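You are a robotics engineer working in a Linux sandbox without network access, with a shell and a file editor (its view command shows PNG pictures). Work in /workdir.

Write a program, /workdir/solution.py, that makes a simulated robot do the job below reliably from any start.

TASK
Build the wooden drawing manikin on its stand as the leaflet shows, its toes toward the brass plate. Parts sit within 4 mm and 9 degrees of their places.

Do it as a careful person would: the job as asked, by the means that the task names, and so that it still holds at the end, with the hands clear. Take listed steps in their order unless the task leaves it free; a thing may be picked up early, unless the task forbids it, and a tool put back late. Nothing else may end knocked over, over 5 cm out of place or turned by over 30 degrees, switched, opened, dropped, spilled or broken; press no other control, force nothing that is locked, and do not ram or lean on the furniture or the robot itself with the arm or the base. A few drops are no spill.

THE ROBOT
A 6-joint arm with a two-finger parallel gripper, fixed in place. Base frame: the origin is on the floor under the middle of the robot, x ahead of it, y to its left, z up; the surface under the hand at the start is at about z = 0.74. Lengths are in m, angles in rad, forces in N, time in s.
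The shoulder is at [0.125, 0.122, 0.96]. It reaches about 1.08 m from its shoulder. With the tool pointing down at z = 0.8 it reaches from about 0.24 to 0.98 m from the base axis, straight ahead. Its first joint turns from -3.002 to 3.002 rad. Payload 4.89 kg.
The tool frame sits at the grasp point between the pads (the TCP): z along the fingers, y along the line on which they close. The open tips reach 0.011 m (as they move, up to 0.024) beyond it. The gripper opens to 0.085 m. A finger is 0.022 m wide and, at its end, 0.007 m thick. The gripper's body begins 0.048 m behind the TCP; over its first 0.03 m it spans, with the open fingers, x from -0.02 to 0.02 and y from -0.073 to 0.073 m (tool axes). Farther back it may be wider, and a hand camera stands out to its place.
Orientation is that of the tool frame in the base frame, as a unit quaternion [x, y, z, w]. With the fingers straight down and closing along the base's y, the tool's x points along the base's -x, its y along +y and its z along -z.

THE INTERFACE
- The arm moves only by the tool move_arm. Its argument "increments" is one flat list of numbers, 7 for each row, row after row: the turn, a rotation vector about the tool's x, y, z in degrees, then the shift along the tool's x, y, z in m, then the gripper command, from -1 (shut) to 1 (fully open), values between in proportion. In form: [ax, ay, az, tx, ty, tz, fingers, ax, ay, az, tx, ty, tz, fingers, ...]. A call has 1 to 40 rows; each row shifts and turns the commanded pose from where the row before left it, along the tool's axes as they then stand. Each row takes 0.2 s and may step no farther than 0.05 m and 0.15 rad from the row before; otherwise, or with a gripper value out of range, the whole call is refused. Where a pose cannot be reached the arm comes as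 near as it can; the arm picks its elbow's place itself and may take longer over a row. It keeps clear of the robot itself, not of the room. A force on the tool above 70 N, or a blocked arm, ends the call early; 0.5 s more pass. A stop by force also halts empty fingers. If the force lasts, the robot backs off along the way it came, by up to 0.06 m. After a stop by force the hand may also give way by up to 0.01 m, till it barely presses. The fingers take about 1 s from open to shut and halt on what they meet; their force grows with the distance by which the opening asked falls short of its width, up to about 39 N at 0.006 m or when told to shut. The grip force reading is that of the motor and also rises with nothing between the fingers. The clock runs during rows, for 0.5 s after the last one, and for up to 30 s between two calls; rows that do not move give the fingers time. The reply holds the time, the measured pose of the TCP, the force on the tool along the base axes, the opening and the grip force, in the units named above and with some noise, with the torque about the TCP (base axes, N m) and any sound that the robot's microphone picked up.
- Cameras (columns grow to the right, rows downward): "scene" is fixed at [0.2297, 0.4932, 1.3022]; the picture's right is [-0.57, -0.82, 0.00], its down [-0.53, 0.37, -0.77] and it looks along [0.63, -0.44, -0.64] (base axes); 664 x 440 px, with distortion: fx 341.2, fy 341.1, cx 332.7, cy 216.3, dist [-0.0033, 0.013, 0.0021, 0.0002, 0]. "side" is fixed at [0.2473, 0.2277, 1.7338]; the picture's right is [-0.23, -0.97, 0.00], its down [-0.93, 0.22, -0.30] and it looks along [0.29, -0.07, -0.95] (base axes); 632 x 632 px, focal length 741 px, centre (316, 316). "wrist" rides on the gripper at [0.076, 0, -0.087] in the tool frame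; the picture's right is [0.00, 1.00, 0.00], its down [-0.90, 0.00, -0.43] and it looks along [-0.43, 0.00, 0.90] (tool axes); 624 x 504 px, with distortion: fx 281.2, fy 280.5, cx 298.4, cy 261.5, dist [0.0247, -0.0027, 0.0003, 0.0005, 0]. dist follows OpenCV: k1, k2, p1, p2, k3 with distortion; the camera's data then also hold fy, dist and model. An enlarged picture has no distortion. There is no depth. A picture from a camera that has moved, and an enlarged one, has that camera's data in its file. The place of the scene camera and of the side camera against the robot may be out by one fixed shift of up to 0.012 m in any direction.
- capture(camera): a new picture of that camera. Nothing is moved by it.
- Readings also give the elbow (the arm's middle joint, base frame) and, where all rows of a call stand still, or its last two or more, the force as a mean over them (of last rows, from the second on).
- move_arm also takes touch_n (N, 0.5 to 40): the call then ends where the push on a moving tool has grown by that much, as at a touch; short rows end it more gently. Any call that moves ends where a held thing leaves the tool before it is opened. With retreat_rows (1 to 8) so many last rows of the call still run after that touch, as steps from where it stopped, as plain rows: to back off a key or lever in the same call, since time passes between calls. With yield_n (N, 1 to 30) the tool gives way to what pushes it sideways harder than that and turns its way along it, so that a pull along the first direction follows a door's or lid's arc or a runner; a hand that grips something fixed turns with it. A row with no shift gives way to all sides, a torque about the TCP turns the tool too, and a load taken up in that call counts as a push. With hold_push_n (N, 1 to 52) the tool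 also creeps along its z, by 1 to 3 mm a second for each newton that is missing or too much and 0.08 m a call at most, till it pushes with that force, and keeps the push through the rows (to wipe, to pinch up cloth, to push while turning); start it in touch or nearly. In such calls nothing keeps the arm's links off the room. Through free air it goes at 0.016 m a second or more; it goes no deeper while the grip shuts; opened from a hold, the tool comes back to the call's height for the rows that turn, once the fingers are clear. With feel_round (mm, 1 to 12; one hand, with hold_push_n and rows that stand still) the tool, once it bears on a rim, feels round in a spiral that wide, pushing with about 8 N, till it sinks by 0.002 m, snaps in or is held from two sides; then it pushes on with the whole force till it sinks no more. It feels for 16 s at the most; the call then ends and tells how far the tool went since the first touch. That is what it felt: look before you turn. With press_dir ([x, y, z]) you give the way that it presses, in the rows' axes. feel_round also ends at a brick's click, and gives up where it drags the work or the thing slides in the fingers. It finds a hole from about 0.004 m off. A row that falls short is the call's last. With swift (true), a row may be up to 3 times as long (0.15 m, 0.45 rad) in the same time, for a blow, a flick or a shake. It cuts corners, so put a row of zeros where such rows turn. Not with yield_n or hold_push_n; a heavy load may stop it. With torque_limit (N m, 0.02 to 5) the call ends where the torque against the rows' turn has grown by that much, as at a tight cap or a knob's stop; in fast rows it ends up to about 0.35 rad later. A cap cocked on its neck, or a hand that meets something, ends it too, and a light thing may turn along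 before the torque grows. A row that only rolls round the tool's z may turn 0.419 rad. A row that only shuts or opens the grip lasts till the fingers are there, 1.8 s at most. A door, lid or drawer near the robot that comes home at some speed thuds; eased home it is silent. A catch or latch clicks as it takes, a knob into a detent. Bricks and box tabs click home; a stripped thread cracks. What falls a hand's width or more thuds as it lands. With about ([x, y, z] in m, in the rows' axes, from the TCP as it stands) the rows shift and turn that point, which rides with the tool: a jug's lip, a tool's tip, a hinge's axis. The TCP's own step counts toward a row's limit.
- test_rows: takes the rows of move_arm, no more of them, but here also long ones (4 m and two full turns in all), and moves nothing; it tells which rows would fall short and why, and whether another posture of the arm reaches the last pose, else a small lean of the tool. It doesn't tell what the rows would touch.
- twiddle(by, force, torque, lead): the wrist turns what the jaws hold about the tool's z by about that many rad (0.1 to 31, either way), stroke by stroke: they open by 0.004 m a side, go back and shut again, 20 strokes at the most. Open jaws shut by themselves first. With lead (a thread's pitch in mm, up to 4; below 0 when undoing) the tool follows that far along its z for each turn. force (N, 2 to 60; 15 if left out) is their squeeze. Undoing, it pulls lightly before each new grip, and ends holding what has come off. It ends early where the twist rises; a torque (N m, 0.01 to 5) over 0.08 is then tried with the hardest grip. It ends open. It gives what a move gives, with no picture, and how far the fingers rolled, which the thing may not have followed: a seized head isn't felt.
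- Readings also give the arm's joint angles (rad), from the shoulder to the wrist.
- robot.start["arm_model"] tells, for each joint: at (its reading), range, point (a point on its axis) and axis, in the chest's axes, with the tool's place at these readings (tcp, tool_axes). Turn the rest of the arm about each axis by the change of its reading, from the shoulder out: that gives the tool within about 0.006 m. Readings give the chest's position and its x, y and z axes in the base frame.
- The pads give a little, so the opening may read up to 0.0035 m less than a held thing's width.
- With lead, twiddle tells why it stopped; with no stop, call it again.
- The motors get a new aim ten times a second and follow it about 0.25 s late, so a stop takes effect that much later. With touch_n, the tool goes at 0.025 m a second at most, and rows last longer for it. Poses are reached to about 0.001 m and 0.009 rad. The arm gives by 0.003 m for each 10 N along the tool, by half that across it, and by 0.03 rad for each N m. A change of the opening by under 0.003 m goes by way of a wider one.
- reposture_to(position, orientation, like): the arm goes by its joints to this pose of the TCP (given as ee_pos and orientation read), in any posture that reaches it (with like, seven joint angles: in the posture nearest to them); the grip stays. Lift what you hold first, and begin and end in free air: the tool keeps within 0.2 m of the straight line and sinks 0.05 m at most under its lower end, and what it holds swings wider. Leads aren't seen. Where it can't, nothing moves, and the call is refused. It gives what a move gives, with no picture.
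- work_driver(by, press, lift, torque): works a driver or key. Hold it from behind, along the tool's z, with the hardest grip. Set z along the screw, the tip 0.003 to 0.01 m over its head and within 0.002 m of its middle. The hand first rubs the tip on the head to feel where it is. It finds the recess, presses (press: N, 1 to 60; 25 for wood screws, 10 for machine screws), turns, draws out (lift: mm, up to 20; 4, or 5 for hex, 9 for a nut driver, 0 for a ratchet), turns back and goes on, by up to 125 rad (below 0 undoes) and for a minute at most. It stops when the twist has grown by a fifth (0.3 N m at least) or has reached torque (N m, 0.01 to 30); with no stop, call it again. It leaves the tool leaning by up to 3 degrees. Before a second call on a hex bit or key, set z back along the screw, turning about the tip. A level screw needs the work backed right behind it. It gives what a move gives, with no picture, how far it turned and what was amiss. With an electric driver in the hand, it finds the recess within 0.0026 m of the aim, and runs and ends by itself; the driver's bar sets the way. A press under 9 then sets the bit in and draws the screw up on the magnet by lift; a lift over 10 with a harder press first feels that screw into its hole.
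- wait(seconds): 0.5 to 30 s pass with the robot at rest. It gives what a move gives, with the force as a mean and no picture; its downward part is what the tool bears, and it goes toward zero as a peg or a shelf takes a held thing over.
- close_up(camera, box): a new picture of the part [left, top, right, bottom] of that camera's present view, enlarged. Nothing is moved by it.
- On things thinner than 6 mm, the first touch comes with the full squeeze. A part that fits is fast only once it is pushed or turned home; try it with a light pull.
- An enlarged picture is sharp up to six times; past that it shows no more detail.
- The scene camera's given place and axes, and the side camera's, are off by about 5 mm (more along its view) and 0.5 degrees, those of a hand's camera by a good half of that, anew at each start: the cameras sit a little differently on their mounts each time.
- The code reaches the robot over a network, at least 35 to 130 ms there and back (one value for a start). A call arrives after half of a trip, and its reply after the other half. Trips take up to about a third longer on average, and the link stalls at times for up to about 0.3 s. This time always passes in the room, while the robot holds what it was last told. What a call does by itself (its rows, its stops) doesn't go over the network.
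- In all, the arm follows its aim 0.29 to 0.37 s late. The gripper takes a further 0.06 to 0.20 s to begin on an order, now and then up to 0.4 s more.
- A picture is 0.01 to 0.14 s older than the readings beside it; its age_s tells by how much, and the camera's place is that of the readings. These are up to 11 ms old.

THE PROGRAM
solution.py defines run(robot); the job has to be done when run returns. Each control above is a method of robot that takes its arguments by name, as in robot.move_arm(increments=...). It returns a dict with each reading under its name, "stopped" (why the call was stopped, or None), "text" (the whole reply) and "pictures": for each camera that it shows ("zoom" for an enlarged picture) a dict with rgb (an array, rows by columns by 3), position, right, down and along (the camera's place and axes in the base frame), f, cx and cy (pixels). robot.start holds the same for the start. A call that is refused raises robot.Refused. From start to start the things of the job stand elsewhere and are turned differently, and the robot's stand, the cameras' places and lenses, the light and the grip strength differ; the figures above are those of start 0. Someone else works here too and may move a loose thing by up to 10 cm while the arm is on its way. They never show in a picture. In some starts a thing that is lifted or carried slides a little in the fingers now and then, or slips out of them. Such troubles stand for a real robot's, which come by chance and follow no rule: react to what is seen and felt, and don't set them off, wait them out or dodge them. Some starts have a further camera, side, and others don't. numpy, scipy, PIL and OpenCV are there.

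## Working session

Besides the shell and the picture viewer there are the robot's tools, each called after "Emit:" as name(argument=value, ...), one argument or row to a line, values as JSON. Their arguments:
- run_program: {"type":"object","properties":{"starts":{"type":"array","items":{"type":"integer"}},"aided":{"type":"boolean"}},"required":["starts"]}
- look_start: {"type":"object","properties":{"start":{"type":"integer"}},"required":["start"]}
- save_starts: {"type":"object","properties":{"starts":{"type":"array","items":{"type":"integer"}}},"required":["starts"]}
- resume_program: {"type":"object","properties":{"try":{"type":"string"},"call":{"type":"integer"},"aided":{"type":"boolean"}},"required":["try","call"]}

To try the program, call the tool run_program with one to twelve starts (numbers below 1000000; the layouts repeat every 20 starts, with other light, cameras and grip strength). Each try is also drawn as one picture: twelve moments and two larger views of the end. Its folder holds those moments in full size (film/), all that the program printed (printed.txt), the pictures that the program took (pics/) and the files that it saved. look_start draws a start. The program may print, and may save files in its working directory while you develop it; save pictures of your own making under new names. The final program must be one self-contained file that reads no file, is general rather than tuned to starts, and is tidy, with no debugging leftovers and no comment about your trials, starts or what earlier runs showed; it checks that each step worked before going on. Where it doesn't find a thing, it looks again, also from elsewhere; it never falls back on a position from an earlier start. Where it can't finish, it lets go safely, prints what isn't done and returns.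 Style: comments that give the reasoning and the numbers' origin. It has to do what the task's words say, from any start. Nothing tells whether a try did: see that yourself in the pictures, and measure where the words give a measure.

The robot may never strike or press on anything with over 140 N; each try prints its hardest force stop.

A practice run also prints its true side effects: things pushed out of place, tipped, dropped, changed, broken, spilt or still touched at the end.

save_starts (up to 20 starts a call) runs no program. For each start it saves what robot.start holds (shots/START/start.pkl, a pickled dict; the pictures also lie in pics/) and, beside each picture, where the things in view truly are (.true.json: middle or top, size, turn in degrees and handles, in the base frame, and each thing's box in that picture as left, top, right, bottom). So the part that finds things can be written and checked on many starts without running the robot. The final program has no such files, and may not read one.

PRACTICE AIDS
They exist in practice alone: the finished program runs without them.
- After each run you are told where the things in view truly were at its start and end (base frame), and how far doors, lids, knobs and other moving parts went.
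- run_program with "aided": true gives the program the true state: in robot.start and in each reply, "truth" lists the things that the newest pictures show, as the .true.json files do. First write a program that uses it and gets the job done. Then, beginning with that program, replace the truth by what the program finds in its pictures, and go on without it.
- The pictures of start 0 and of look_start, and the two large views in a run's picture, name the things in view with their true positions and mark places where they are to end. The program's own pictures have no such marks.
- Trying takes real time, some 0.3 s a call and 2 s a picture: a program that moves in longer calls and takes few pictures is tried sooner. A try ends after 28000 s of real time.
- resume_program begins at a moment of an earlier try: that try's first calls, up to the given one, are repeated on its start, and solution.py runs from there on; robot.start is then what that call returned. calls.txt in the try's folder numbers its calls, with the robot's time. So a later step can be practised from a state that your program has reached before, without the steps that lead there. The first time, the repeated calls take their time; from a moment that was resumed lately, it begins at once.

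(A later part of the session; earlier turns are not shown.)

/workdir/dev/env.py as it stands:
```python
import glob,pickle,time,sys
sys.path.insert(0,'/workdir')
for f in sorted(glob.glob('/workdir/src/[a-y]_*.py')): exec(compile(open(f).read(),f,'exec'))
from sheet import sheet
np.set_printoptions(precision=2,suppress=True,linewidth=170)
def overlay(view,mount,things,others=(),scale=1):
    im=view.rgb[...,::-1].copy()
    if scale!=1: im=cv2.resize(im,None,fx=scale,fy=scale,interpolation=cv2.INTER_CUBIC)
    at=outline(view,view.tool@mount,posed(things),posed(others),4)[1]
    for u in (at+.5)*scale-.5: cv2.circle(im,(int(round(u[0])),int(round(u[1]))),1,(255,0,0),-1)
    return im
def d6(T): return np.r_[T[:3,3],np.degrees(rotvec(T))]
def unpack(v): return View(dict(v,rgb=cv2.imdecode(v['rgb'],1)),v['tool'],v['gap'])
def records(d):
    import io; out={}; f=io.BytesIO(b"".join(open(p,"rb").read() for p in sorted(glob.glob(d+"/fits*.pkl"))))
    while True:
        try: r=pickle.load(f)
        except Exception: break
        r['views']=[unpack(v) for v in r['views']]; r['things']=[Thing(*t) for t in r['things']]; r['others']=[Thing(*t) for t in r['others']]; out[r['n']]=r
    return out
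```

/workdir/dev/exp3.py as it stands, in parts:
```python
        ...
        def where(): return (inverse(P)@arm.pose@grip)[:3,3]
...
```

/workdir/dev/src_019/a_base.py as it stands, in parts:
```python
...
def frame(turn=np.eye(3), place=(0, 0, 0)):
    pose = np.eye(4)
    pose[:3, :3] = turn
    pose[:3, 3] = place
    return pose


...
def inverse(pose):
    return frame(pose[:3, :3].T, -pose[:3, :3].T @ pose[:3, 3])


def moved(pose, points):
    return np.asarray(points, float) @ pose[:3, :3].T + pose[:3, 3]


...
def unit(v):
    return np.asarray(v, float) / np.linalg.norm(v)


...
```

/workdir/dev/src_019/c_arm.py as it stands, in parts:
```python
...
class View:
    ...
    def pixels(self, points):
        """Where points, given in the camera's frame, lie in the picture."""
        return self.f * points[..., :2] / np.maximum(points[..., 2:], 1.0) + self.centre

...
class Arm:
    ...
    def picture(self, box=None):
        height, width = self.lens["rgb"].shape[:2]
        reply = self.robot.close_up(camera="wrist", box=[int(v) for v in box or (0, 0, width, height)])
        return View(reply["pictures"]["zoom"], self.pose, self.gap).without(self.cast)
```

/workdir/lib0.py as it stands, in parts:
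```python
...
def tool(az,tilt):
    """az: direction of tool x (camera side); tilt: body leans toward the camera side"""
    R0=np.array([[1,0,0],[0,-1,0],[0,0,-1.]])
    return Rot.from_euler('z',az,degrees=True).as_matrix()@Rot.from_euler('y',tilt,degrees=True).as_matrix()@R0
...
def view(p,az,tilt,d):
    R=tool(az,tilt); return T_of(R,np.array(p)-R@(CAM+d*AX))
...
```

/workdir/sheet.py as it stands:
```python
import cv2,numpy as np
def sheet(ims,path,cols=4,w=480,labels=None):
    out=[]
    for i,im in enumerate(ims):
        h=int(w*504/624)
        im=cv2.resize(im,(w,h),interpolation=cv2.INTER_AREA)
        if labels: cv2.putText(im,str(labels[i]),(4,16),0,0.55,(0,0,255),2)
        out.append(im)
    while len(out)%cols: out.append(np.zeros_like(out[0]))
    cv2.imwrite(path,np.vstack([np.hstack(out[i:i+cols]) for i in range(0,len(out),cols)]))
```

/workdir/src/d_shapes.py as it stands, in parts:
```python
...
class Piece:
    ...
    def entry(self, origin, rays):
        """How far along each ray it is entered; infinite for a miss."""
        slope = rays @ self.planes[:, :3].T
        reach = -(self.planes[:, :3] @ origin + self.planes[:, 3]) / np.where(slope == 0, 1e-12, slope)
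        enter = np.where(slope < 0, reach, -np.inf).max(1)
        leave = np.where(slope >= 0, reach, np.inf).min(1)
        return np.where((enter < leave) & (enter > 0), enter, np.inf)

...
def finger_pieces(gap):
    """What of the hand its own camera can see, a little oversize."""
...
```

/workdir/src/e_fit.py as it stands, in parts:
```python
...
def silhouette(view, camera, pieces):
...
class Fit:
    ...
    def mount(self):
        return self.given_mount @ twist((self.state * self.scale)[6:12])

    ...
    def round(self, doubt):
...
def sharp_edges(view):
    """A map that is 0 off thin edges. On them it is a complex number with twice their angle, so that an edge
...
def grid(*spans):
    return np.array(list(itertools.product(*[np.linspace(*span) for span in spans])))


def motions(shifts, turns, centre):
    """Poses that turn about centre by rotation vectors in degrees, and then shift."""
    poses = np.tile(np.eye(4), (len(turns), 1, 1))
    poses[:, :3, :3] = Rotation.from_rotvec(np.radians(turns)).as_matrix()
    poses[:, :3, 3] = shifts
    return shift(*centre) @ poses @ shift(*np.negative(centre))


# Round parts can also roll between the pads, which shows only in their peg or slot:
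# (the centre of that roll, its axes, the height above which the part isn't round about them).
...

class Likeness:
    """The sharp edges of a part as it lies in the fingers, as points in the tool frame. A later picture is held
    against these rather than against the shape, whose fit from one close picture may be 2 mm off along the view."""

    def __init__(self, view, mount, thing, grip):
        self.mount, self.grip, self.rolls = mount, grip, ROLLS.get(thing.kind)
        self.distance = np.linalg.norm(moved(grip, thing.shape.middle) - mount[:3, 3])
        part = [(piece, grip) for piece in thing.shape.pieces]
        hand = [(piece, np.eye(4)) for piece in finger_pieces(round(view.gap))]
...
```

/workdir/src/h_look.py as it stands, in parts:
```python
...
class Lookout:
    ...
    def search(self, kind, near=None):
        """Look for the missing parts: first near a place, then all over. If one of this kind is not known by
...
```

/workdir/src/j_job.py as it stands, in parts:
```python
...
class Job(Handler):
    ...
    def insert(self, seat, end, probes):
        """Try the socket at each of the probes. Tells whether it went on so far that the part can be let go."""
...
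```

```bash
cd /workdir; cat src/h_look.py
```

```text
# ---------------------------------------------------------------- looking round

SURVEY_HEIGHT = 1130   # of the TCP: the fingertips then pass 100 mm over the leaflet, the tallest thing on the table
KIT = ["foot", "shin", "thigh", "upper arm", "forearm"] * 2 + ["pelvis", "waist ball", "chest", "head"]


def bearing_of(point):
    return np.degrees(np.arctan2(point[1], point[0]))


class Lookout:
    """Moves the hand's camera about and keeps the room's record of where things are."""

    def __init__(self, robot):
        self.arm = Arm(robot)
        self.room = Room(self.arm.kin)
        self.load = None
        self.missing = list(KIT)   # the kinds of the parts whose place is not known

    @property
    def loose(self):
        return [thing for thing in self.room.things if thing.kind in KIT and thing not in self.room.built
                and not (self.load and thing is self.load.thing)]

    def forget(self, thing):
        self.room.things.remove(thing)
        self.missing.append(thing.kind)

    # ------------------------------------------------------------ pictures

    def way_to(self, goal, opening=None):
        """The best way to goal that the robot itself agrees to, as Room.routes gives them; or None."""
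        arm, room = self.arm, self.room
        ways = room.carries(arm.aim, goal, self.load) if self.load else room.routes(arm.aim, goal, (arm.gap, opening or arm.gap))
        return next((way for way in itertools.islice(ways, 6) if arm.allows(way[0] + way[1])), None)

    def view_from(self, point, choices, ray=(0, 0, 1)):
        """Go to the first free place of choices (distance, azimuth, tilt) that has point on that ray of the camera."""
        arm, room = self.arm, self.room
        for distance, azimuth, tilt in choices:
            turn = pointing(azimuth, tilt)
            goal = shift(*point - moved(turn @ arm.mount, unit(ray) * distance)) @ turn
            lower = shift(0, 0, -20) @ goal
            if room.keeps_off(lower, arm.gap) and room.passable(lower, arm.gap, self.load) \
                    and room.clearance(goal, arm.gap, self.load) > 25 and (way := self.way_to(goal)):
                arm.travel(way[0] + way[1])
                return True
        return False

    def zoom(self, points):
        """A picture that these points just fill, enlarged at most the six times that stay sharp."""
        lens = self.arm.lens
        size = np.array(lens["rgb"].shape[1::-1])
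        local = moved(inverse(self.arm.pose @ self.arm.mount), points)
        at = lens["f"] * local[:, :2] / np.maximum(local[:, 2:], 10) + [lens["cx"], lens["cy"]]
        low, high = np.clip(at.min(0), 0, size), np.clip(at.max(0), 0, size)
        half = size / 2 * np.clip(((high - low + 24) / size).max(), 1 / 6, 1)
        middle = np.clip((low + high) / 2, half, size - half)
        return self.arm.picture(tuple(np.round(np.r_[middle - half, middle + half])))

    def tiles(self):
        """The upper three fifths of the picture, which the fingers leave free, in two halves that overlap."""
        height, width = self.arm.lens["rgb"].shape[:2]
        return [self.arm.picture((left * width, 0, (left + 0.6) * width, 0.6 * height)) for left in (0, 0.4)]

    def fit(self, things, views, freedom, doubt, pivot=None, **more):
        if self.load and self.load.thing not in things:
            self.load.thing.pose = views[0].tool @ self.load.grip
        others = [thing for thing in self.room.things if thing not in things]
        pivot = upright(things[0].pose[:3, 3], 0) if pivot is None else pivot
        return Fit(things, others, views, self.arm.mount, pivot, freedom, doubt, **more)

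    def refit(self, thing, views, doubt):
        """Fit a part that lies loose. One on its side may have rolled or may lean on something."""
        tipping = (0.05, 0, 0) if lean_of(thing.pose) < 5 else (0.3, 4, 4)
        return self.fit([thing], views, (doubt, doubt, *tipping, 6), doubt,
                        upright(moved(thing.pose, thing.shape.mass_centre), 0))

    # ------------------------------------------------------------ the stand and what stands round it

    def views_from_above(self, stops):
        """A picture from each of the stops (bearing, azimuth, tilt) that is in reach, high over all things."""
        arm, views = self.arm, []
        for bearing, azimuth, tilt in stops:
            goal = about("z", bearing) @ shift(540, 0, SURVEY_HEIGHT) @ pointing(azimuth, tilt)
            if way := arm.kin.swing(arm.aim, goal, 45):
                arm.travel(way)
                views.append(arm.picture())
        return views

    def find_leaflet(self, views, stand):
        """The leaflet's pose, or None. Its print gives its plane; where it stands in that plane, its edges tell."""
        rough, width = spot_leaflet(views, self.arm.mount, stand)
        facing = bearing_of(stand if rough is None else moved(rough, (0, 75, 0)))
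        if width < 340 and abs(facing + 17) < 50:   # the print is 380 mm wide, so some of it was out of the pictures
            views = views + self.views_from_above([(facing + turn, 180 - 1.5 * turn, 35) for turn in (-10, 10)])
            rough, _ = spot_leaflet(views, self.arm.mount, stand)
        best = 0.75, None
        for along in range(-150, 151, 25) if rough is not None else []:
            leaflet = Thing("leaflet", rough @ shift(along, 0, 0))
            fit = self.fit([leaflet], views, (12, 12, 0.01, 0, 0, 3), 12, leaflet.pose, mount_freedom=(3, 0.3))
            if fit.match > best[0] and fit.points > 100:
                best = fit.match, fit.change @ leaflet.pose
        return best[1]

    def find_scene(self):
        """The stand, the leaflet and, if it shows, the rack: well enough to keep clear of them."""
        arm, room, views = self.arm, self.room, []
        arm.go(shift(0, 0, SURVEY_HEIGHT - arm.aim[2, 3]) @ arm.aim, 40)
        ahead = [(15, 180, 0), (15, 180, 35), (-17, 180, 35), (-17, 180, 0), (-50, 180, 0), (-50, 180, 35)]
        aside = [(-45, 130, 15), (-30, 180, -15), (-15, 130, 20), (-15, 230, 20), (0, 180, -15), (15, 230, 15)]
        for stops in (ahead[::1 if bearing_of(arm.aim[:3, 3]) > -17 else -1], aside, ahead):
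            views += self.views_from_above(stops)
            middle = spot_stand(views, arm.mount, room.table)
            if middle is None:
                continue
            foot = np.r_[middle[:2], room.table]
            cast = table_colour(views, arm.mount, foot)
            arm.cast, views = arm.cast * cast, [view.without(cast) for view in views]
            leaflet = self.find_leaflet(views, foot)
            if leaflet is not None:
                room.stand = Thing("stand", stand_pose(views, arm.mount, middle, room.table))
                room.leaflet = Thing("leaflet", leaflet)
                room.things, room.built = [room.stand, room.leaflet], [room.stand]
                return self.note_rack(views)
        raise Hopeless("the stand and its leaflet are not to be seen")

    def note_rack(self, views):
        """Put the rack on record if it shows. If it has been shifted, so have the parts on it."""
        room = self.room
        poses = [pose for view in views if (pose := spot_rack(view, view.tool @ self.arm.mount, room.table)) is not None]
        if not poses or room.rack and apart(poses[0], room.rack.pose)[0] < 15:
            return
        for thing in self.loose if room.rack else []:
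            if self.ground_at(thing.middle) == room.table + 12:
                self.forget(thing)
        if room.rack:
            room.things.remove(room.rack)
        room.rack = Thing("rack", poses[0])
        room.things.append(room.rack)

    def view_stand(self):
        """Pictures of the stand from all round: steep and flat in turn, and high and low in the picture."""
        stand, views = self.room.stand, []
        for turn, tilt, row in ((60, 25, 0), (120, -10, 0.15), (180, 45, -0.4), (240, -10, 0), (300, 35, -0.3)):
            choices = [(distance, bearing_of(stand.middle) + turn, lean)
                       for distance in range(240, 500, 30) for lean in (tilt, tilt - 15)]
            if self.view_from(moved(stand.pose, (0, 0, 40)), choices, (0, -0.35 if self.load else row, 1)):
                views += [self.zoom(moved(stand.pose, stand.shape.pieces[0].points)), self.arm.picture()]
        return views

    def move_built(self, change):
        for thing in self.room.built:
            thing.pose = change @ thing.pose

    def respot_stand(self, views):
        """Put the stand's rough pose on record, if it shows in these views."""
        arm, room = self.arm, self.room
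        middle = spot_stand(views, arm.mount, room.table)
        if middle is not None:
            self.move_built(stand_pose(views, arm.mount, middle, room.table) @ inverse(room.stand.pose))
        return middle is not None

    def turn_stand(self, views):
        """Fingers and manikin may hide the plate, so try every turn. A fit draws in from 20 degrees off."""
        stand, found = self.room.stand, []
        for yaw in range(0, 360, 20):
            fit = self.fit(self.room.built, views, (6, 6, 0.01, 0, 0, 6), 8)
            found.append((fit.match - 0.08 * bool(yaw), fit.change @ stand.pose))
            self.move_built(stand.pose @ shift(0, -6, 0) @ about("z", 20) @ shift(0, 6, 0) @ inverse(stand.pose))
        self.move_built(max(found, key=lambda pair: pair[0])[1] @ inverse(stand.pose))

    def measure_stand(self, calibrate=False):
        """The stand's exact pose from all round. With calibrate, also the table's height and the camera's true mount."""
        arm, room = self.arm, self.room
        for turn in (180, 130, 230, 180):
            choices = [(distance, bearing_of(room.stand.middle) + turn, 15) for distance in (560, 520, 480)]
            if self.view_from(room.stand.pose[:3, 3], choices, (0, -0.35, 1)):
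                self.respot_stand([arm.picture()])
            views = self.view_stand()
            if len(views) < 6 or not self.respot_stand(views):
                continue
            self.turn_stand(views[1::2])
            fit = self.fit(room.built, views, (6, 6, 1 if calibrate else 0.01, 0, 0, 6), 8,
                           mount_freedom=(4, 0.4) if calibrate else (0, 0))
            # If the stand was shifted between two views, some of them disagree with the rest.
            if fit.match > 0.6 and fit.worst > 0.45:
                self.move_built(fit.change)
                arm.mount, room.table = fit.mount, room.stand.pose[2, 3]
                return
        raise Hopeless("the stand is not to be found")

    def stand_has_moved(self):
        """Whether the stand is no longer where it was, by what shows of it from here. If so, find it again."""
        room = self.room
        fit = self.fit(room.built, [self.arm.picture()], (3, 3, 0.05, 0, 0, 2), 3)
        distance, angle = apart(room.stand.pose, fit.change @ room.stand.pose)
        # One slanting view of a part of it may be off by 5 mm or 2 degrees.
        if fit.points < 40 or fit.match > 0.45 and distance < 5.5 and angle < 3.5:
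            return False
        self.measure_stand()
        return True

    # ------------------------------------------------------------ loose parts

    def spots(self):
        """Places that cover the strip of table before the leaflet; a scan takes in about 600 x 350 mm."""
        room = self.room
        x = moved(inverse(room.leaflet.pose), room.stand.middle)[0]
        return [moved(room.leaflet.pose, (x + along, -out, 0)) for out, alongs in
                ((220, (-250, 20, 290)), (360, (250, -30, -300)), (80, (-350, -50, 250)), (250, (480, -550)))
                for along in alongs]

    def look_down_on(self, spot, turn=0):
        """From about 450 mm over the spot, with the spot amid the free part of the picture."""
        facing = yaw_of(self.room.leaflet.pose) - 90 + turn
        choices = [(distance, azimuth, tilt) for tilt in (0, 12, 25) for distance in (480, 430)
                   for azimuth in (facing, bearing_of(spot) + 180 + turn)]
        return self.view_from(np.r_[spot[:2], self.room.table], choices, (0, -0.35, 1))

    def patches(self, view):
        """The patches of wood that nothing known accounts for."""
        room, camera = self.room, view.tool @ self.arm.mount
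        known = [(piece, pose) for piece, pose in posed(room.things) if piece.colour != "blue"
                 and piece is not room.stand.shape.pieces[0]]
        zoom = view.f / (camera[2, 3] - room.table)
        margin = cv2.getStructuringElement(cv2.MORPH_ELLIPSE, (int(2 * zoom) * 2 + 1,) * 2)
        covered = cv2.dilate(silhouette(view, camera, known) | hidden(view, camera, []), margin)
        stand = cv2.dilate(silhouette(view, camera, posed([room.stand])), margin, iterations=2)
        found = []
        wood = wood_mask(view, zoom, stand) & ~covered
        for contour in cv2.findContours(wood, cv2.RETR_EXTERNAL, cv2.CHAIN_APPROX_NONE)[0]:
            if contour.min() > 1 and np.all(contour.max(0) < view.size - 2) and cv2.contourArea(contour) > 40:
                mask = cv2.drawContours(np.zeros_like(covered), [contour], -1, 1, cv2.FILLED) & ~covered
                found.append(Patch(view, camera, mask, covered, room.table + 25))
        # From a forearm seen end on, 15 mm across, to the chest seen flat; and not behind the leaflet's foot.
        return [patch for patch in found if 110 < patch.area < 5000
                and moved(inverse(room.leaflet.pose), patch.place)[1] < 200]

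    def patch_at(self, view, place, within):
        near = [patch for patch in self.patches(view) if np.linalg.norm((patch.place - place)[:2]) < within]
        return max(near, key=lambda patch: patch.area, default=None)

    def ground_at(self, place):
        """The height of what a part at this place lies on: rack, stand or table."""
        room = self.room
        if np.all(abs(moved(inverse(room.rack.pose), place)[:2]) < (90, 60)):
            return room.table + 12
        return room.table + 20 * (np.linalg.norm((place - moved(room.stand.pose, (0, -6, 0)))[:2]) < 68)

    def flat_part(self, things, patch, views):
        """Of parts that lie flat, the one that fits best; and how well, from 0 to 1."""
        found = []
        for thing in things:
            fit = self.refit(thing, views, 3)
            thing.pose = fit.change @ thing.pose
            aside = presence(views[-1], views[-1].tool @ self.arm.mount, thing, self.room.things)
            found.append(((patch.overlap(thing) + fit.match + aside + 0.05 * (lean_of(thing.pose) < 5)) / 3, thing))
        return max(found, key=lambda pair: pair[0], default=(0, None))

    def leaning_part(self, views, place, flat):
        """The missing part that fits the views when it may lie any way, if it does so clearly better than flat."""
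        patches = [patch for view in views if (patch := self.patch_at(view, place, 45))]
        if len(patches) < 2:
            return None

        def score(thing, fit):
            return (np.mean([patch.overlap(thing) for patch in patches]) + fit.match) / 2

        best, part = max(0.68, score(flat, self.refit(flat, views, 0.5)) + 0.04 if flat else 0), None
        for thing in [thing for kind in sorted(set(self.missing)) for thing in leaning_guesses(patches, kind)]:
            fit = self.fit([thing], views, (1.5, 1.5, 1.5, 6, 6, 6), 2, upright(thing.middle, 0))
            thing.pose = fit.change @ thing.pose
            if score(thing, fit) > best and thing.corners[:, 2].min() > self.room.table - 3:
                best, part = score(thing, fit), thing
        return part

    def identify(self, view, place):
        """If a missing part fits the patch at this place, seen in view and then from aside, put it on record."""
        room, patch = self.room, self.patch_at(view, place, 20)
        if not patch or not self.missing:
            return
        ground, few = self.ground_at(patch.place), len(set(self.missing)) <= 3
        things = guesses(patch, sorted(set(self.missing)), ground)
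        if not things and not few:
            return
        # From above alone, a foot or a pelvis on its head looks like one that is upright, a thigh like the ball.
        place = np.r_[patch.place[:2], ground + 20]
        views = [view] + self.side_view(place, [view])
        score, part = self.flat_part(things, patch, views)
        part = part if score > 0.73 else None
        if few and score < 0.9:
            part = self.leaning_part(views + self.side_view(place, views), place, part) or part
        if part:
            if part.kind == "forearm" and ground == room.table + 12 and lean_of(part.pose) < 5:
                # Its hand shows its turn only roughly, but it is packed square to the rack.
                part.pose = upright(part.pose[:3, 3], yaw_of(room.rack.pose))
            self.missing.remove(part.kind)
            room.things.append(part)

    def side_view(self, place, earlier):
        """A list of one picture of this place, slanting by 30 degrees from another side than earlier ones; or none."""
        room, now = self.room, yaw_of(self.arm.aim @ about("x", 180))
        seen_from = np.array([unit((view.tool @ self.arm.mount)[:3, 3] - place) for view in earlier])

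        def awkwardness(azimuth):
            way = moved(about("z", azimuth) @ about("y", 30), (0, 0, 1))
            blocked = first_hit(posed(room.things), place + 280 * way, CUBE * 10 - 280 * way)
            in_front = sum(posed(room.things)[i][0].colour in ("steel", "wood", "paper") for i in blocked if i >= 0)
            return abs(wrapped(azimuth - now)) + 300 * np.any(seen_from @ way > 0.9) + 50 * in_front

        azimuths = sorted(now + np.arange(0, 360, 30), key=awkwardness)
        choices = [(distance, azimuth, 18) for some in (azimuths[:6], azimuths) for distance in (280, 360, 440) for azimuth in some]
        return [self.zoom(place + CUBE * (50, 50, 35))] if self.view_from(place, choices, (0, -0.25, 1)) else []

    def scan(self, spot, turn=0):
        """Look down on a spot: strike off the parts that are no longer there, and identify what is new."""
        if not self.look_down_on(spot, turn):
            return
        if self.arm.gap < OPEN - 5:
            self.arm.fingers(OPEN)
        room, views = self.room, self.tiles()
        self.note_rack(views)
        if room.rack and np.linalg.norm(room.rack.middle - spot) < 150:
            fit = self.fit([room.rack], views, (6, 6, 0.01, 0, 0, 3), 10)
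            room.rack.pose = fit.change @ room.rack.pose if fit.match > 0.6 else room.rack.pose
        for view in views:
            for thing in self.loose:
                if presence(view, view.tool @ self.arm.mount, thing, room.things) < 0.5:
                    self.forget(thing)
        places = []
        for view in views if room.rack and self.missing else []:
            for place in [patch.place for patch in self.patches(view)]:
                if np.linalg.norm((place - spot)[:2]) < 330 and all(np.linalg.norm(place - p) > 15 for p in places):
                    places.append(place)
        for view, place in [(self.zoom(place + CUBE * (55, 55, 25)), place) for place in places]:
            self.identify(view, place)

    def search(self, kind, near=None):
        """Look for the missing parts: first near a place, then all over. If one of this kind is not known by
        then, go on from other sides."""
        room = self.room
        for spot in self.spots():
            if not room.rack:
                self.scan(spot)
        if not room.rack:
            raise Hopeless("the rack is not to be seen")
        if near is None:
            stops = [(room.rack.middle, 0)] + [(spot, 0) for spot in self.spots()[1:]]
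        else:
            stops = [(near, 0), (near + (60, 0, 0), 70)] \
                + [(spot, 0) for spot in sorted(self.spots(), key=lambda spot: np.linalg.norm(spot - near))]
        for round_stops in (stops, [(spot + (40, 40, 0), -60) for spot in self.spots()[:9]], stops):
            for spot, turn in round_stops:
                self.scan(spot, turn)
                if not self.missing:
                    return
            if kind in [thing.kind for thing in self.loose]:
                return
            # One part that was taken for another keeps that other from being found, so begin afresh.
            for thing in self.loose if round_stops is not stops else []:
                self.forget(thing)
        raise Hopeless(f"the {kind} is not to be found")
```

```bash
cd /workdir; cat > /tmp/v.py <<'E'
exec(open('dev/env.py').read())
ims=[]
for run,ns in (('019_start119',(236,238)),('019_start100',(232,234,236))):
    R=records('runs/'+run)
    for n in ns:
        r=R[n]
        if r['who']!='slide': print(n,r['who']); continue
        print(run,n,r['err'],[v.rgb.shape for v in r['views']],[v.f for v in r['views']])
        ims+= [r['views'][0].rgb[...,::-1], r['views'][1].rgb[...,::-1]]
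ims=[cv2.resize(i,(500,404)) for i in ims]
while len(ims)%4: ims.append(0*ims[0])
cv2.imwrite('pics/a.png',np.vstack([np.hstack(ims[i:i+4]) for i in range(0,len(ims),4)]))
E
python3 /tmp/v.py
```

```text
019_start119 236 ['T', array([2.1, 0.3, 0.5]), 'yaw 29.7'] [(503, 624, 3), (503, 624, 3)] [1141.3, 1112.7]
019_start119 238 ['T', array([1.2, 0.3, 0.7]), 'yaw 29.7'] [(503, 624, 3), (503, 624, 3)] [1141.3, 1112.7]
019_start100 232 ['T', array([-0.1,  0.4,  1.9]), 'yaw -25.7'] [(503, 624, 3), (503, 624, 3)] [853.9, 834.0]
019_start100 234 ['T', array([-0.1,  0.8, -1.8]), 'yaw -24.8'] [(503, 624, 3), (503, 624, 3)] [834.0, 811.7]
019_start100 236 ['T', array([-0.5,  1.2, -1.3]), 'yaw -21.8'] [(503, 624, 3), (503, 624, 3)] [834.0, 811.7]
```

View /workdir/pics/a.png

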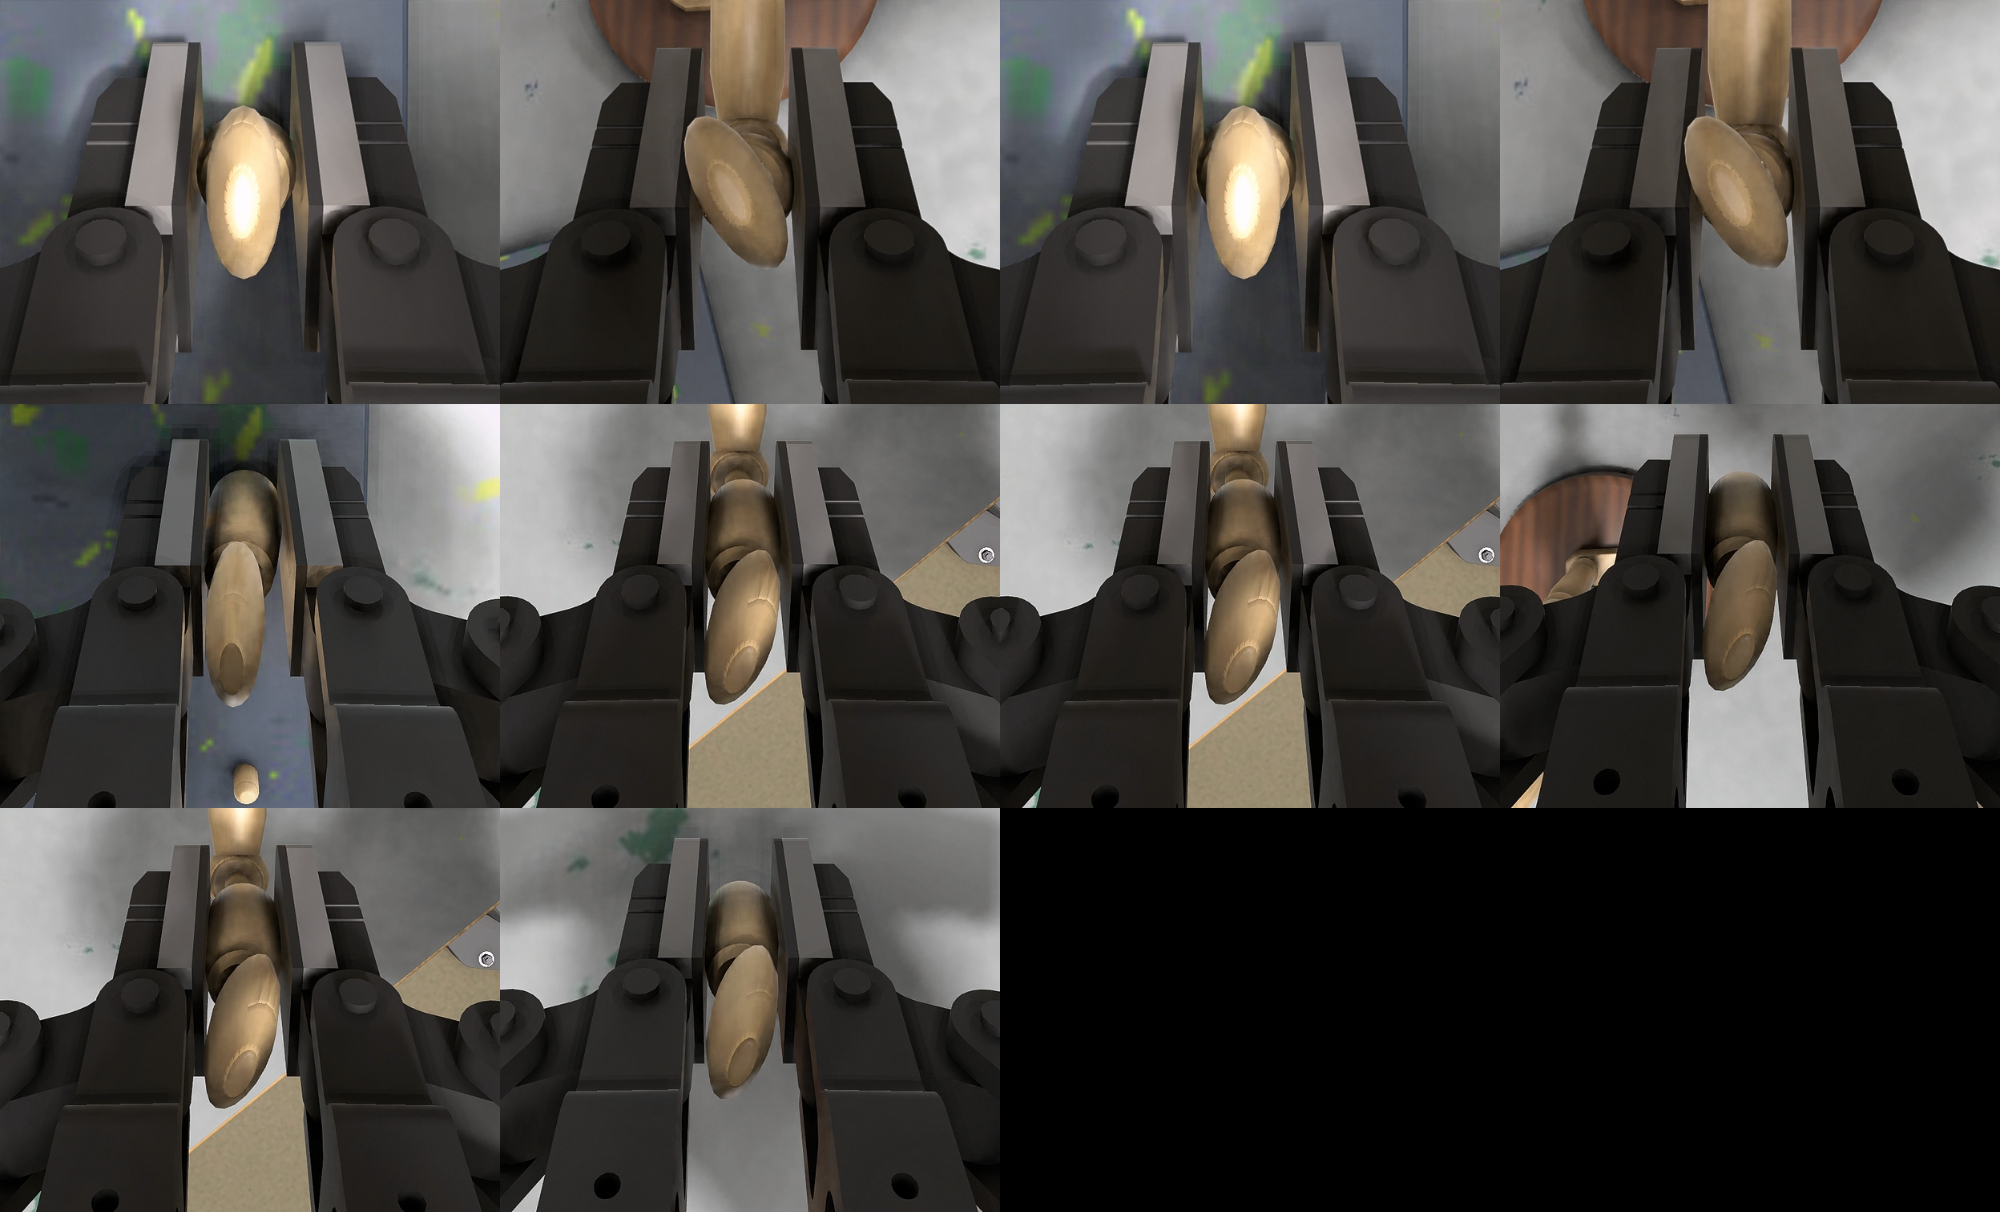

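```bash
cd /workdir; sed -n 602,630p runs/019_start119/log.txt | cut -c1-200; echo; grep -n -A28 "fit230 " runs/019_start100/log.txt | cut -c1-180; grep -h "check_seat" runs/01[6-9]*/log.txt | grep " fit" | python3 -c "
import sys,re,collections,numpy as np
d=collections.defaultdict(list)
for l in sys.stdin:
    m=re.search(r'check_seat ([a-z ]+) \[.*match ([0-9.]+) (\d+)',l)
    if m: d[m[1]].append(float(m[2]))
for k,v in d.items(): print(k,len(v),np.sort(v)[:12],np.median(v))
"
```

```text
[2553 #1069] fit246 examine forearm [-0.7   0.2  -0.13  0.56  0.32 -0.17] match 0.97 worst 0.95 191 T [ 0.7  0.2 -0.2] yaw 0.2 of [0.97 0.97 0.97 0.95 0.96 0.33 0.42 0.54]
[2553 #1069] home forearm [-0.7  0.2 -0.1  0.6  0.3 -0.2]
[2553 #1069] fit247 examine forearm [-0.33  0.32  4.09  4.71  7.22 25.58] match 0.93 worst 0.88 205 T [-0.2 -0.2  0.3] yaw 1.3 of [0.76 0.93 0.93 0.91 0.21 0.3  0.35 0.92]
[2553 #1069] NOT HOME forearm [-0.3  0.3  4.1  4.7  7.2 25.6]
[2553 #1069] TROUBLE in inspect : the forearm is not home
[2553 #1069] ===== forearm
[2557 #1072] fit248 follow_play chest [ 0.06  0.65 -0.   -0.02  0.01 -0.39] match 0.99 81 T [ 0.1 -0.8 -0.5] yaw 0.1
[2558 #1073] fit249 follow_play upper arm [-0.04  0.11 -0.    0.    0.01  0.51] match 0.99 104 T [-0.  -0.3 -0.3] yaw -0.3
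[2558 #1073] arms chest [-0.   0.5] -0.5 upper arm [-41.6   0.7] -0.9 upper arm [41.8  0.1] -0.1
[2560 #1073] take forearm [ 693. -291. 1026.] lean 12 cost 41 w 14.9 pitch 10 com [-1.  0. 15.]
[2563 #1076]        fingers reach take gap 24.3 F [1.1, 0.0, 0.0] z 1.0974  
[2565 #1077] fit250 take forearm [-0.17 -0.17 -0.11  0.18  0.08  0.88] match 0.93 146 T [-0.   0.   0.4] yaw 0.4
[2571 #1080]        fingers take _ gap 13.5 F [-0.1, 0.9, -0.3] z 1.0357  
[2572 #1081] RESEAT 3.9706925306597896 11.8
[2595 #1083]        feel [ 0.06 -0.51 -1.44] F [ 0.7  -0.08  0.82] TOUCH 
[2599 #1084]        fingers let_go reseat gap 21.9 F [0.5, -0.3, 0.4] z 1.0305  
[2603 #1086] fit251 check_seat forearm [ 0.49 -0.57 -1.51  0.41  0.36  0.06] match 0.95 146 T [-0.9  0.   1.3] yaw -0.4
[2603 #1086] home forearm [ 0.5 -0.6 -1.5  0.4  0.4  0.1]
[2603 #1086] ===== inspect
[2603 #1086] MEASURE STAND
[2621 #1101] fit252 measure_stand stand [  5.15  -1.37  -0.     0.     0.   -15.56] match 0.44 worst 0.25 1765 T [-2.2  1.4 -0.6] [0. 0. 0. 0. 0. 0.]
[2641 #1116] fit253 measure_stand stand [ 5.38 -0.43  0.    0.    0.   -9.6 ] match 0.41 worst 0.35 1769 T [-0.2  0.5 -0.6] [0. 0. 0. 0. 0. 0.]
[2660 #1131] fit254 measure_stand stand [  4.13  -2.09   0.     0.     0.   -13.74] match 0.43 worst 0.23 1784 T [-0.2  0.3 -0.6] [0. 0. 0. 0. 0. 0.]
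[2680 #1146] fit255 measure_stand stand [  6.05  -2.32  -0.     0.     0.   -15.17] match 0.45 worst 0.27 1767 T [-2.2  1.2 -0.6] [0. 0. 0. 0. 0. 0.]
[2680 #1146] TROUBLE in measure_stand : the stand is not to be found

582:[2590 #1122] fit230 held forearm gap 14.8 T [1.2 1.  0.7] yaw 0.3
583-[2591 #1123] fit231 stand_has_moved stand [-0.63 -0.11  0.    0.    0.    0.43] match 0.82 333
584-[2599 #1125] fit232 SLID forearm gap 14.8 T [-0.1  0.4  1.9] yaw -25.7 by [ 0.04 -0.03  4.2 ] turn [ 0. -2.  0.] T [-0.2  0.4 -2.3] yaw -25.7
585-[2600 #1126] fit233 stand_has_moved stand [-0.8  -0.21 -0.    0.    0.    0.04] match 0.95 189
586-[2600 #1126] TROUBLE in step : the forearm has slid too far in the fingers
587-[2600 #1126] UNLOAD gap 14.8 [ 400.  329. 1043.]
588-[2603 #1127] SET DOWN [529. 135. 744.] 2 72
589-[2638 #1130] fit234 held forearm gap 14.8 T [-0.1  0.8 -1.8] yaw -24.8
590-[2641 #1131] fit235 stand_has_moved stand [ 0.24 -0.12  0.01  0.    0.   -0.48] match 0.80 56
591-[2649 #1133] fit236 SLID forearm gap 14.8 T [-0.5  1.2 -1.3] yaw -21.8 by [ 0.34 -0.28  4.4 ] turn [ 0. -2.  0.] T [-0.9  1.5 -5.7] yaw -21.8
592-[2651 #1134] fit237 stand_has_moved stand [0. 0. 0. 0. 0. 0.] match 0.00 0
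593-[2651 #1134] TROUBLE in set_down : the forearm has slid too far in the fingers
594-[2654 #1135]   ! <genexpr> follow fl gap 13.8 F [0.9, -0.6, 0.1] z 0.7665 TOUCH 
595-[2655 #1136]        fingers let_go put_aside gap 23.5 F [-0.9, -0.7, -0.5] z 0.7665  
596-[2657 #1137] FORGET forearm [537.  82. 779.]
597-[2657 #1137] ===== forearm
598-[2657 #1137] scan [537.  82.] 0 missing 1
599-[2663 #1140]        fingers scan _ gap 85.2 F [0.2, 0.2, 0.3] z 1.1294  
600-[2670 #1146] fit238 identify forearm [-0.05  0.09  0.01  0.    0.   -9.84] match 0.94 worst 0.88 103 T [-0.2  0.4 -0.5] yaw -0.2
601-[2670 #1146] identify [536.  82.] 0.92 -> forearm [536.2  82.6 772.5] 120 lean 0
602-[2674 #1149] fit239 follow_play chest [ 0.14  0.1  -0.01  0.    0.01  0.07] match 0.95 91 T [-0.2 -0.1 -0.4] yaw -0.6
603-[2675 #1150] fit240 follow_play upper arm [-0.09  0.1  -0.02 -0.01  0.01 -0.27] match 0.99 158 T [-0.5  0.3 -0.2] yaw -0.4
604-[2675 #1150] arms chest [-0.4 -0.2] 0.1 upper arm [41.2 -0.3] 0.1 upper arm [-41.9  -0.3] -0.1
605-[2678 #1150] take forearm [536.  83. 772.] lean 0 cost 0 w 14.9 pitch 0 com [-0.  0.  1.]
606-[2687 #1153] fit241 stand_has_moved stand [-0.39  4.61  0.    0.    0.   -0.61] match 0.96 23
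607-[2688 #1154]        fingers reach take gap 23.6 F [-0.3, -1.1, 1.0] z 1.0892  
608-[2691 #1156] fit242 stand_has_moved stand [1.14 4.89 0.01 0.   0.   0.42] match 0.63 35
609-[2692 #1157] fit243 take forearm [ 0.27 -0.33 -0.    0.    0.   -1.49] match 0.97 166 T [-0.4  0.8 -0.5] yaw 1.3
610-[2697 #1160]        fingers take _ gap 14.4 F [-0.1, 0.4, 0.2] z 0.7664  
foot 21 [0.54 0.57 0.83 0.84 0.85 0.88 0.9  0.96 0.96 0.96 0.97 0.98] 0.97
shin 21 [0.09 0.9  0.93 0.94 0.96 0.96 0.96 0.96 0.97 0.97 0.97 0.98] 0.97
thigh 19 [0.89 0.9  0.91 0.92 0.93 0.93 0.93 0.94 0.94 0.94 0.94 0.95] 0.94
pelvis 9 [0.78 0.86 0.88 0.97 0.97 0.98 0.99 1.   1.  ] 0.97
waist ball 9 [0.69 0.75 0.79 0.81 0.86 0.88 0.95 0.96 1.  ] 0.86
chest 9 [0.77 0.91 0.93 0.93 0.95 0.95 0.96 0.96 0.97] 0.95
head 8 [0.95 0.96 0.96 0.99 1.   1.   1.   1.  ] 0.995
upper arm 16 [0.72 0.83 0.88 0.91 0.92 0.93 0.93 0.93 0.94 0.95 0.95 0.95] 0.935
forearm 16 [0.51 0.69 0.91 0.91 0.92 0.94 0.94 0.95 0.96 0.96 0.97 0.97] 0.955
```

```bash
cd /workdir; cp -r src dev/src_020pre; cat > /tmp/e.py <<'E'
import sys; sys.path.insert(0,'dev')
s=open('src/e_fit.py').read()
i=s.index("# Round parts can also roll")
s=s[:i]+'''# Round parts can also roll between the pads, which shows only in their peg, slot or flat hand:
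# (the centre of that roll, how far it may go about each axis, the height above which the part isn't round).
# The forearm tapers by 4.6 degrees, and can rock by as much on its widest ring.
ROLLS = {"upper arm": ((26, 0, 7.62), (36, 0, 0), 14.3), "waist ball": ((0, 0, 9), (36, 36, 36), 17.5),
         "forearm": ((0, 0, 13.9), (5, 5, 36), 41)}
STILL = np.eye(4)


class Likeness:
    """The sharp edges of a part as it lies in the fingers, as points in the tool frame. A later picture is held
    against these rather than against the shape, whose fit from one close picture may be 2 mm off along the view."""

    def __init__(self, view, mount, thing, grip):
        self.mount, self.grip = mount, grip
        self.centre, self.spans, height = ROLLS.get(thing.kind, (None, None, np.inf))
        self.distance = np.linalg.norm(moved(grip, thing.shape.middle) - mount[:3, 3])
        part = [(piece, grip) for piece in thing.shape.pieces]
        hand = [(piece, STILL) for piece in finger_pieces(round(view.gap))]
        margin = int(0.8 * view.f / self.distance) + 1   # the outline may lie 0.8 mm outside the expected one
        edges = sharp_edges(view) * cv2.dilate(silhouette(view, mount, part), np.ones((2 * margin - 1, 1)))
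        rows, columns = np.nonzero(edges)
        at, marks = np.c_[columns, rows], edges[rows, columns]

        def depths(pieces, down=0):
            rays = view.rays(at + (0, down)) @ mount[:3, :3].T
            return np.min([piece.entry(moved(inverse(pose), mount[:3, 3]), rays @ pose[:3, :3])
                           for piece, pose in pieces], axis=0)

        depth, fingers = depths(part), depths(hand)
        beside = np.minimum(depths(part, margin), depths(part, -margin))
        depth = np.minimum(np.where(np.isinf(depth) & np.isinf(fingers), beside, depth), 1e4)
        # Each edge is kept as two points one pixel apart, so that its direction turns with the part.
        angle = np.angle(marks) / 2
        strokes = np.stack([moved(mount, view.rays(ends) * depth[:, None])
                            for ends in (at, at + np.c_[-np.sin(angle), np.cos(angle)])], axis=1)
        on_top = moved(inverse(grip), strokes[:, 0])[:, 2] > height

        def some(weights):
            total = np.cumsum(weights * (depth < np.minimum(fingers, 1e4)) * np.abs(marks))
            return np.searchsorted(total, np.linspace(0.001, 0.999, 300) * total[-1]) if total.any() else []

        # The pads let it slide only up and down the picture, so edges that run across count most.
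        chosen = some(1 + 3 * np.sin(angle) ** 2)
        self.strokes, self.on_top = strokes[chosen], on_top[chosen]
        self.top = moved(inverse(grip), strokes[some(on_top), 0])

    def lookup(self, view, picture, blur, points, poses):
        """What picture holds within about blur (mm) of the points, for each of the poses that move them."""
        blur *= view.f / self.distance
        field = cv2.GaussianBlur(picture.astype(np.float32), (0, 0), blur) * blur * 4
        poses = (inverse(self.mount) @ poses).astype(np.float32)
        at = view.pixels(points.astype(np.float32) @ poses[:, :3, :3].transpose(0, 2, 1) + poses[:, None, :3, 3])
        return cv2.remap(field, at.astype(np.float32), None, cv2.INTER_LINEAR)

    def slide(self, view, edges, roll):
        """The motion along the pads, in the tool frame, that the part has made on top of that roll, STILL if
        clearly none; and how well the edges then agree, from 0 to 1."""
        down = unit(-view.tool[2, :3] * (1, 0, 1))
        strokes = np.where(self.on_top[:, None, None], moved(self.grip @ roll @ inverse(self.grip), self.strokes),
                           self.strokes)
        ways = np.diff(view.pixels(moved(inverse(self.mount), strokes)), axis=1)[:, 0]
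        angles = 2 * np.arctan2(-ways[:, 0], ways[:, 1]).astype(np.float32)

        def best(blur, values):
            """Of rows of (down, level, swing about the middle of the pads)."""
            poses = motions(values[:, :2] @ [down, np.cross(down, (0, 1, 0))], values[:, 2:] * (0, 1, 0), (0, 0, 5))
            found = self.lookup(view, np.dstack([edges.real, edges.imag]), blur, strokes[:, 0], poses)
            scores = np.clip(found[..., 0] * np.cos(angles) + found[..., 1] * np.sin(angles), 0, 1).mean(1)
            # Where the picture leaves it open, the likelier motion is the one that gravity would give.
            scores -= np.abs(values) @ (0.002, 0.012, 0.005)
            return scores.max(), values[scores.argmax()], poses[scores.argmax()]

        score, rough, _ = best(0.4, grid((-6, 18, 41), (-8, 8, 17), (-24, 24, 17)))
        unmoved = best(0.4, np.zeros((1, 3)))[0] + 0.08
        if score < unmoved:
            return STILL, unmoved
        return best(0.15, rough + grid((-1.2, 1.2, 13), (-1.5, 1.5, 13), (-3, 3, 13)))[2], score

    def roll(self, view, edges, slide):
        """The roll, in the part's own frame, that it has made on top of that slide; STILL if clearly none."""
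        if not len(self.top):
            return STILL
        steps = np.minimum(3, np.divide(self.spans, 5))

        def best(blur, turns):
            poses = motions(0, turns, self.centre)
            scores = np.minimum(self.lookup(view, np.abs(edges), blur, self.top, slide @ self.grip @ poses), 1).mean(1)
            scores -= 0.01 * np.linalg.norm(turns / np.maximum(steps, 1), axis=1)
            return scores.max(), turns[scores.argmax()], poses[scores.argmax()]

        score, rough, _ = best(0.3, grid(*[(-span, span, int(2 * span / (step or 1)) + 1)
                                           for span, step in zip(self.spans, steps)]))
        if score < best(0.3, np.zeros((1, 3)))[0] + 0.08:
            return STILL
        return best(0.15, rough + grid(*[(-step, step, 9 if step else 1) for step in steps]))[2]

    def new_grip(self, view):
        """The part's pose in the tool frame if it has moved in the fingers, else None."""
        if not len(self.strokes):
            return None
        edges = sharp_edges(view)
        # A roll may pass for a slide and the other way round, so look for them in both orders.
        slides = [STILL, self.slide(view, edges, STILL)[0]]
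        rolls = [STILL] + [roll for slide in slides if (roll := self.roll(view, edges, slide)) is not STILL]
        found = [(*self.slide(view, edges, roll), roll) for roll in rolls]
        self.found=found
        slide, _, roll = max(found, key=lambda way: way[1] + 0.01 * (way[2] is not STILL))
        return None if slide is STILL and roll is STILL else slide @ self.grip @ roll
'''
open('src/e_fit.py','w').write(s)
E
python3 /tmp/e.py
cat > dev/sl2.py <<'E'
exec(open('dev/env.py').read())
import re
old={}
src=open('dev/src_020pre/e_fit.py').read(); ns=dict(globals()); exec(src[src.index("# Round parts can also roll"):],ns)
kinds=sys.argv[2].split(',') if len(sys.argv)>2 else None
for run in sorted(glob.glob(sys.argv[1])):
    for n,r in records(run).items():
        if r['who']!='slide' or 'grip' not in r: continue
        t=r['things'][0]
        if kinds and t.kind not in kinds: continue
        a,b=r['views']
        t0=time.time()
        L=Likeness(a,r['mount'],t,r['grip']); g=L.new_grip(b); t1=time.time()
        go=ns['Likeness'](a,r['mount'],t,r['grip']).new_grip(b)
        def show(g):
            if g is None: return 'held'
            m=inverse(r['grip'])@g
            return f"{(b.tool@g)[:3,:3]@t.shape.middle+(b.tool@g)[:3,3]-moved(b.tool@r['grip'],t.shape.middle)} {d6(m)[3:]}"
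        e=r['err']; big=len(e)>1 and (np.linalg.norm(e[1])>2.2 or len(e)>2 and abs(float(e[2][4:]))>5)
        if g is not None or go is not None or big:
            print(run[5:],n,t.kind,*e,'| new',show(g),'| old',show(go),'|',[round(float(f[1]),2) for f in L.found],'%.1fs'%(t1-t0),flush=True)
E
(python3 dev/sl2.py 'runs/019_*' "forearm,upper arm,waist ball" > /tmp/s1.txt 2>&1 &  python3 dev/sl2.py 'runs/01[678]_*' "forearm,upper arm,waist ball" > /tmp/s2.txt 2>&1; wait); cat /tmp/s1.txt /tmp/s2.txt | cut -c1-230
```

```text
019_start100 232 forearm T [-0.1  0.4  1.9] yaw -25.7 | new [-0.44  0.57 -0.06] [  0.     2.25 -25.5 ] | old [ 0.04 -0.03  4.2 ] [-0. -2. -0.] | [0.43, 0.53, 0.51] 1.8s
019_start100 234 forearm T [-0.1  0.8 -1.8] yaw -24.8 | new held | old held | [0.66] 0.8s
019_start100 236 forearm T [-0.5  1.2 -1.3] yaw -21.8 | new [-1.41  0.84 -3.6 ] [-0.77 -0.5   5.25] | old [-0.6   0.49 -0.4 ] [-0. -1. -0.] | [0.56, 0.5, 0.57] 1.4s
019_start114 224 upper arm T [-0.4 -0.4  1.7] yaw -0.0 | new [-0.26 -0.15  1.12] [ 0.   4.5 -0. ] | old [-0.26 -0.15  1.12] [ 0.   4.5 -0. ] | [0.55] 0.8s
019_start119 161 upper arm T [ 0.6 -0.8  0.2] yaw 0.1 | new [ 0.79 -0.66 -0.12] [-12.75  -0.     0.  ] | old [ 0.79 -0.66 -0.12] [-12.75  -0.     0.  ] | [0.58, 0.72, 0.72] 0.8s
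019_start119 179 upper arm T [1.4 0.4 2. ] yaw -0.1 | new [ 0.05 -1.34  2.71] [11.25 -0.   -0.  ] | old [-0.17 -1.6   3.33] [11.25  0.5  -0.05] | [0.42, 0.53] 0.9s
019_start119 181 upper arm T [ 1.6  1.2 -2. ] yaw -0.3 | new held | old held | [0.84] 0.5s
019_start119 183 upper arm T [ 1.7  1.1 -1.2] yaw -0.4 | new held | old held | [0.82] 1.0s
019_start119 185 upper arm T [ 1.7  0.9 -2.2] yaw -0.4 | new held | old held | [0.71] 0.5s
019_start119 236 forearm T [2.1 0.3 0.5] yaw 29.7 | new [-1.03  1.34 -0.09] [-5.   1.5  7.5] | old held | [0.36, 0.46, 0.46] 1.3s
019_start119 238 forearm T [1.2 0.3 0.7] yaw 29.7 | new [-0.15  1.31 -0.1 ] [-2.75  3.    6.75] | old held | [0.34, 0.58, 0.58] 1.0s
```

```bash
cd /workdir; cat > /tmp/v.py <<'E'
exec(open('dev/env.py').read())
ims=[]
for run,ns in (('019_start119',(236,238)),('019_start100',(232,))):
    R=records('runs/'+run)
    for n in ns:
        r=R[n]; a,b=r['views']; t=r['things'][0]
        L=Likeness(a,r['mount'],t,r['grip']); g=L.new_grip(b)
        def draw(v,g):
            im=v.rgb[...,::-1].copy(); e=np.abs(sharp_edges(v)); im[e>0.2]=(0,255,0)
            for u in v.pixels(moved(inverse(r['mount'])@g,L.top)): cv2.circle(im,(int(u[0]),int(u[1])),1,(0,0,255),-1)
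            return cv2.resize(im[100:480,170:450],None,fx=1.6,fy=1.6)
        sc=[]
        e=sharp_edges(b)
        for z in range(-36,37,6):
            turns=grid((-7,7,15),(-7,7,15),(z,z,1)); poses=motions(0,turns,L.centre)
            s=np.minimum(L.lookup(b,np.abs(e),0.3,L.top,r['grip']@poses),1).mean(1); sc.append((z,round(float(s.max()),2),turns[s.argmax()][:2].tolist()))
        print(sc)
        best=max(sc,key=lambda s:s[1]*(abs(s[0])>20))
        ims+=[draw(a,r['grip']),draw(b,g),draw(b,r['grip']@motions(0,np.array([[*best[2],best[0]]]),L.centre)[0]), cv2.resize(overlay(a,r['mount'],[t])[100:480,170:450],None,fx=1.6,fy=1.6)]
cv2.imwrite('pics/a.png',np.vstack([np.hstack(ims[i:i+4]) for i in range(0,len(ims),4)]))
E
python3 /tmp/v.py; python3 - <<'E'
exec(open('/workdir/dev/env.py').read())
for d in sorted(glob.glob('/workdir/runs/01[678]_*')):
    R=records(d); print(d[-12:],len(R),sum(r['who']=='slide' for r in R.values()),sum(r['who']=='slide' and 'grip' in r for r in R.values()),end='; ')
E
```

```text
[(-36, 0.59, [4.0, 3.0]), (-30, 0.57, [-1.0, -6.0]), (-24, 0.6, [-3.0, -2.0]), (-18, 0.62, [-4.0, -1.0]), (-12, 0.63, [-4.0, -2.0]), (-6, 0.65, [-6.0, -2.0]), (0, 0.67, [-6.0, 5.0]), (6, 0.7, [-6.0, 5.0]), (12, 0.69, [-6.0, 6.0]), (18, 0.64, [-6.0, 6.0]), (24, 0.63, [-5.0, 1.0]), (30, 0.63, [1.0, -2.0]), (36, 0.74, [1.0, -2.0])]
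[(-36, 0.59, [4.0, 3.0]), (-30, 0.56, [-1.0, -5.0]), (-24, 0.59, [-3.0, -1.0]), (-18, 0.61, [-4.0, -1.0]), (-12, 0.6, [-4.0, -2.0]), (-6, 0.63, [-6.0, -2.0]), (0, 0.66, [-6.0, 5.0]), (6, 0.69, [-6.0, 2.0]), (12, 0.68, [-6.0, 6.0]), (18, 0.64, [-5.0, 3.0]), (24, 0.62, [-6.0, 4.0]), (30, 0.62, [1.0, -2.0]), (36, 0.73, [1.0, -2.0])]
[(-36, 0.55, [-4.0, 1.0]), (-30, 0.62, [0.0, 3.0]), (-24, 0.68, [0.0, 2.0]), (-18, 0.59, [-4.0, -4.0]), (-12, 0.62, [-1.0, 0.0]), (-6, 0.56, [7.0, -4.0]), (0, 0.62, [-6.0, -7.0]), (6, 0.58, [-7.0, -3.0]), (12, 0.63, [6.0, -2.0]), (18, 0.58, [7.0, -7.0]), (24, 0.51, [7.0, 0.0]), (30, 0.61, [7.0, 2.0]), (36, 0.57, [7.0, 1.0])]
s/017_start9 0 0 0; s/018_start0 107 23 23; /018_start12 147 39 39; /018_start16 127 35 35; /018_start17 132 36 36; s/018_start3 161 42 42; s/018_start9 65 2 2; 
```

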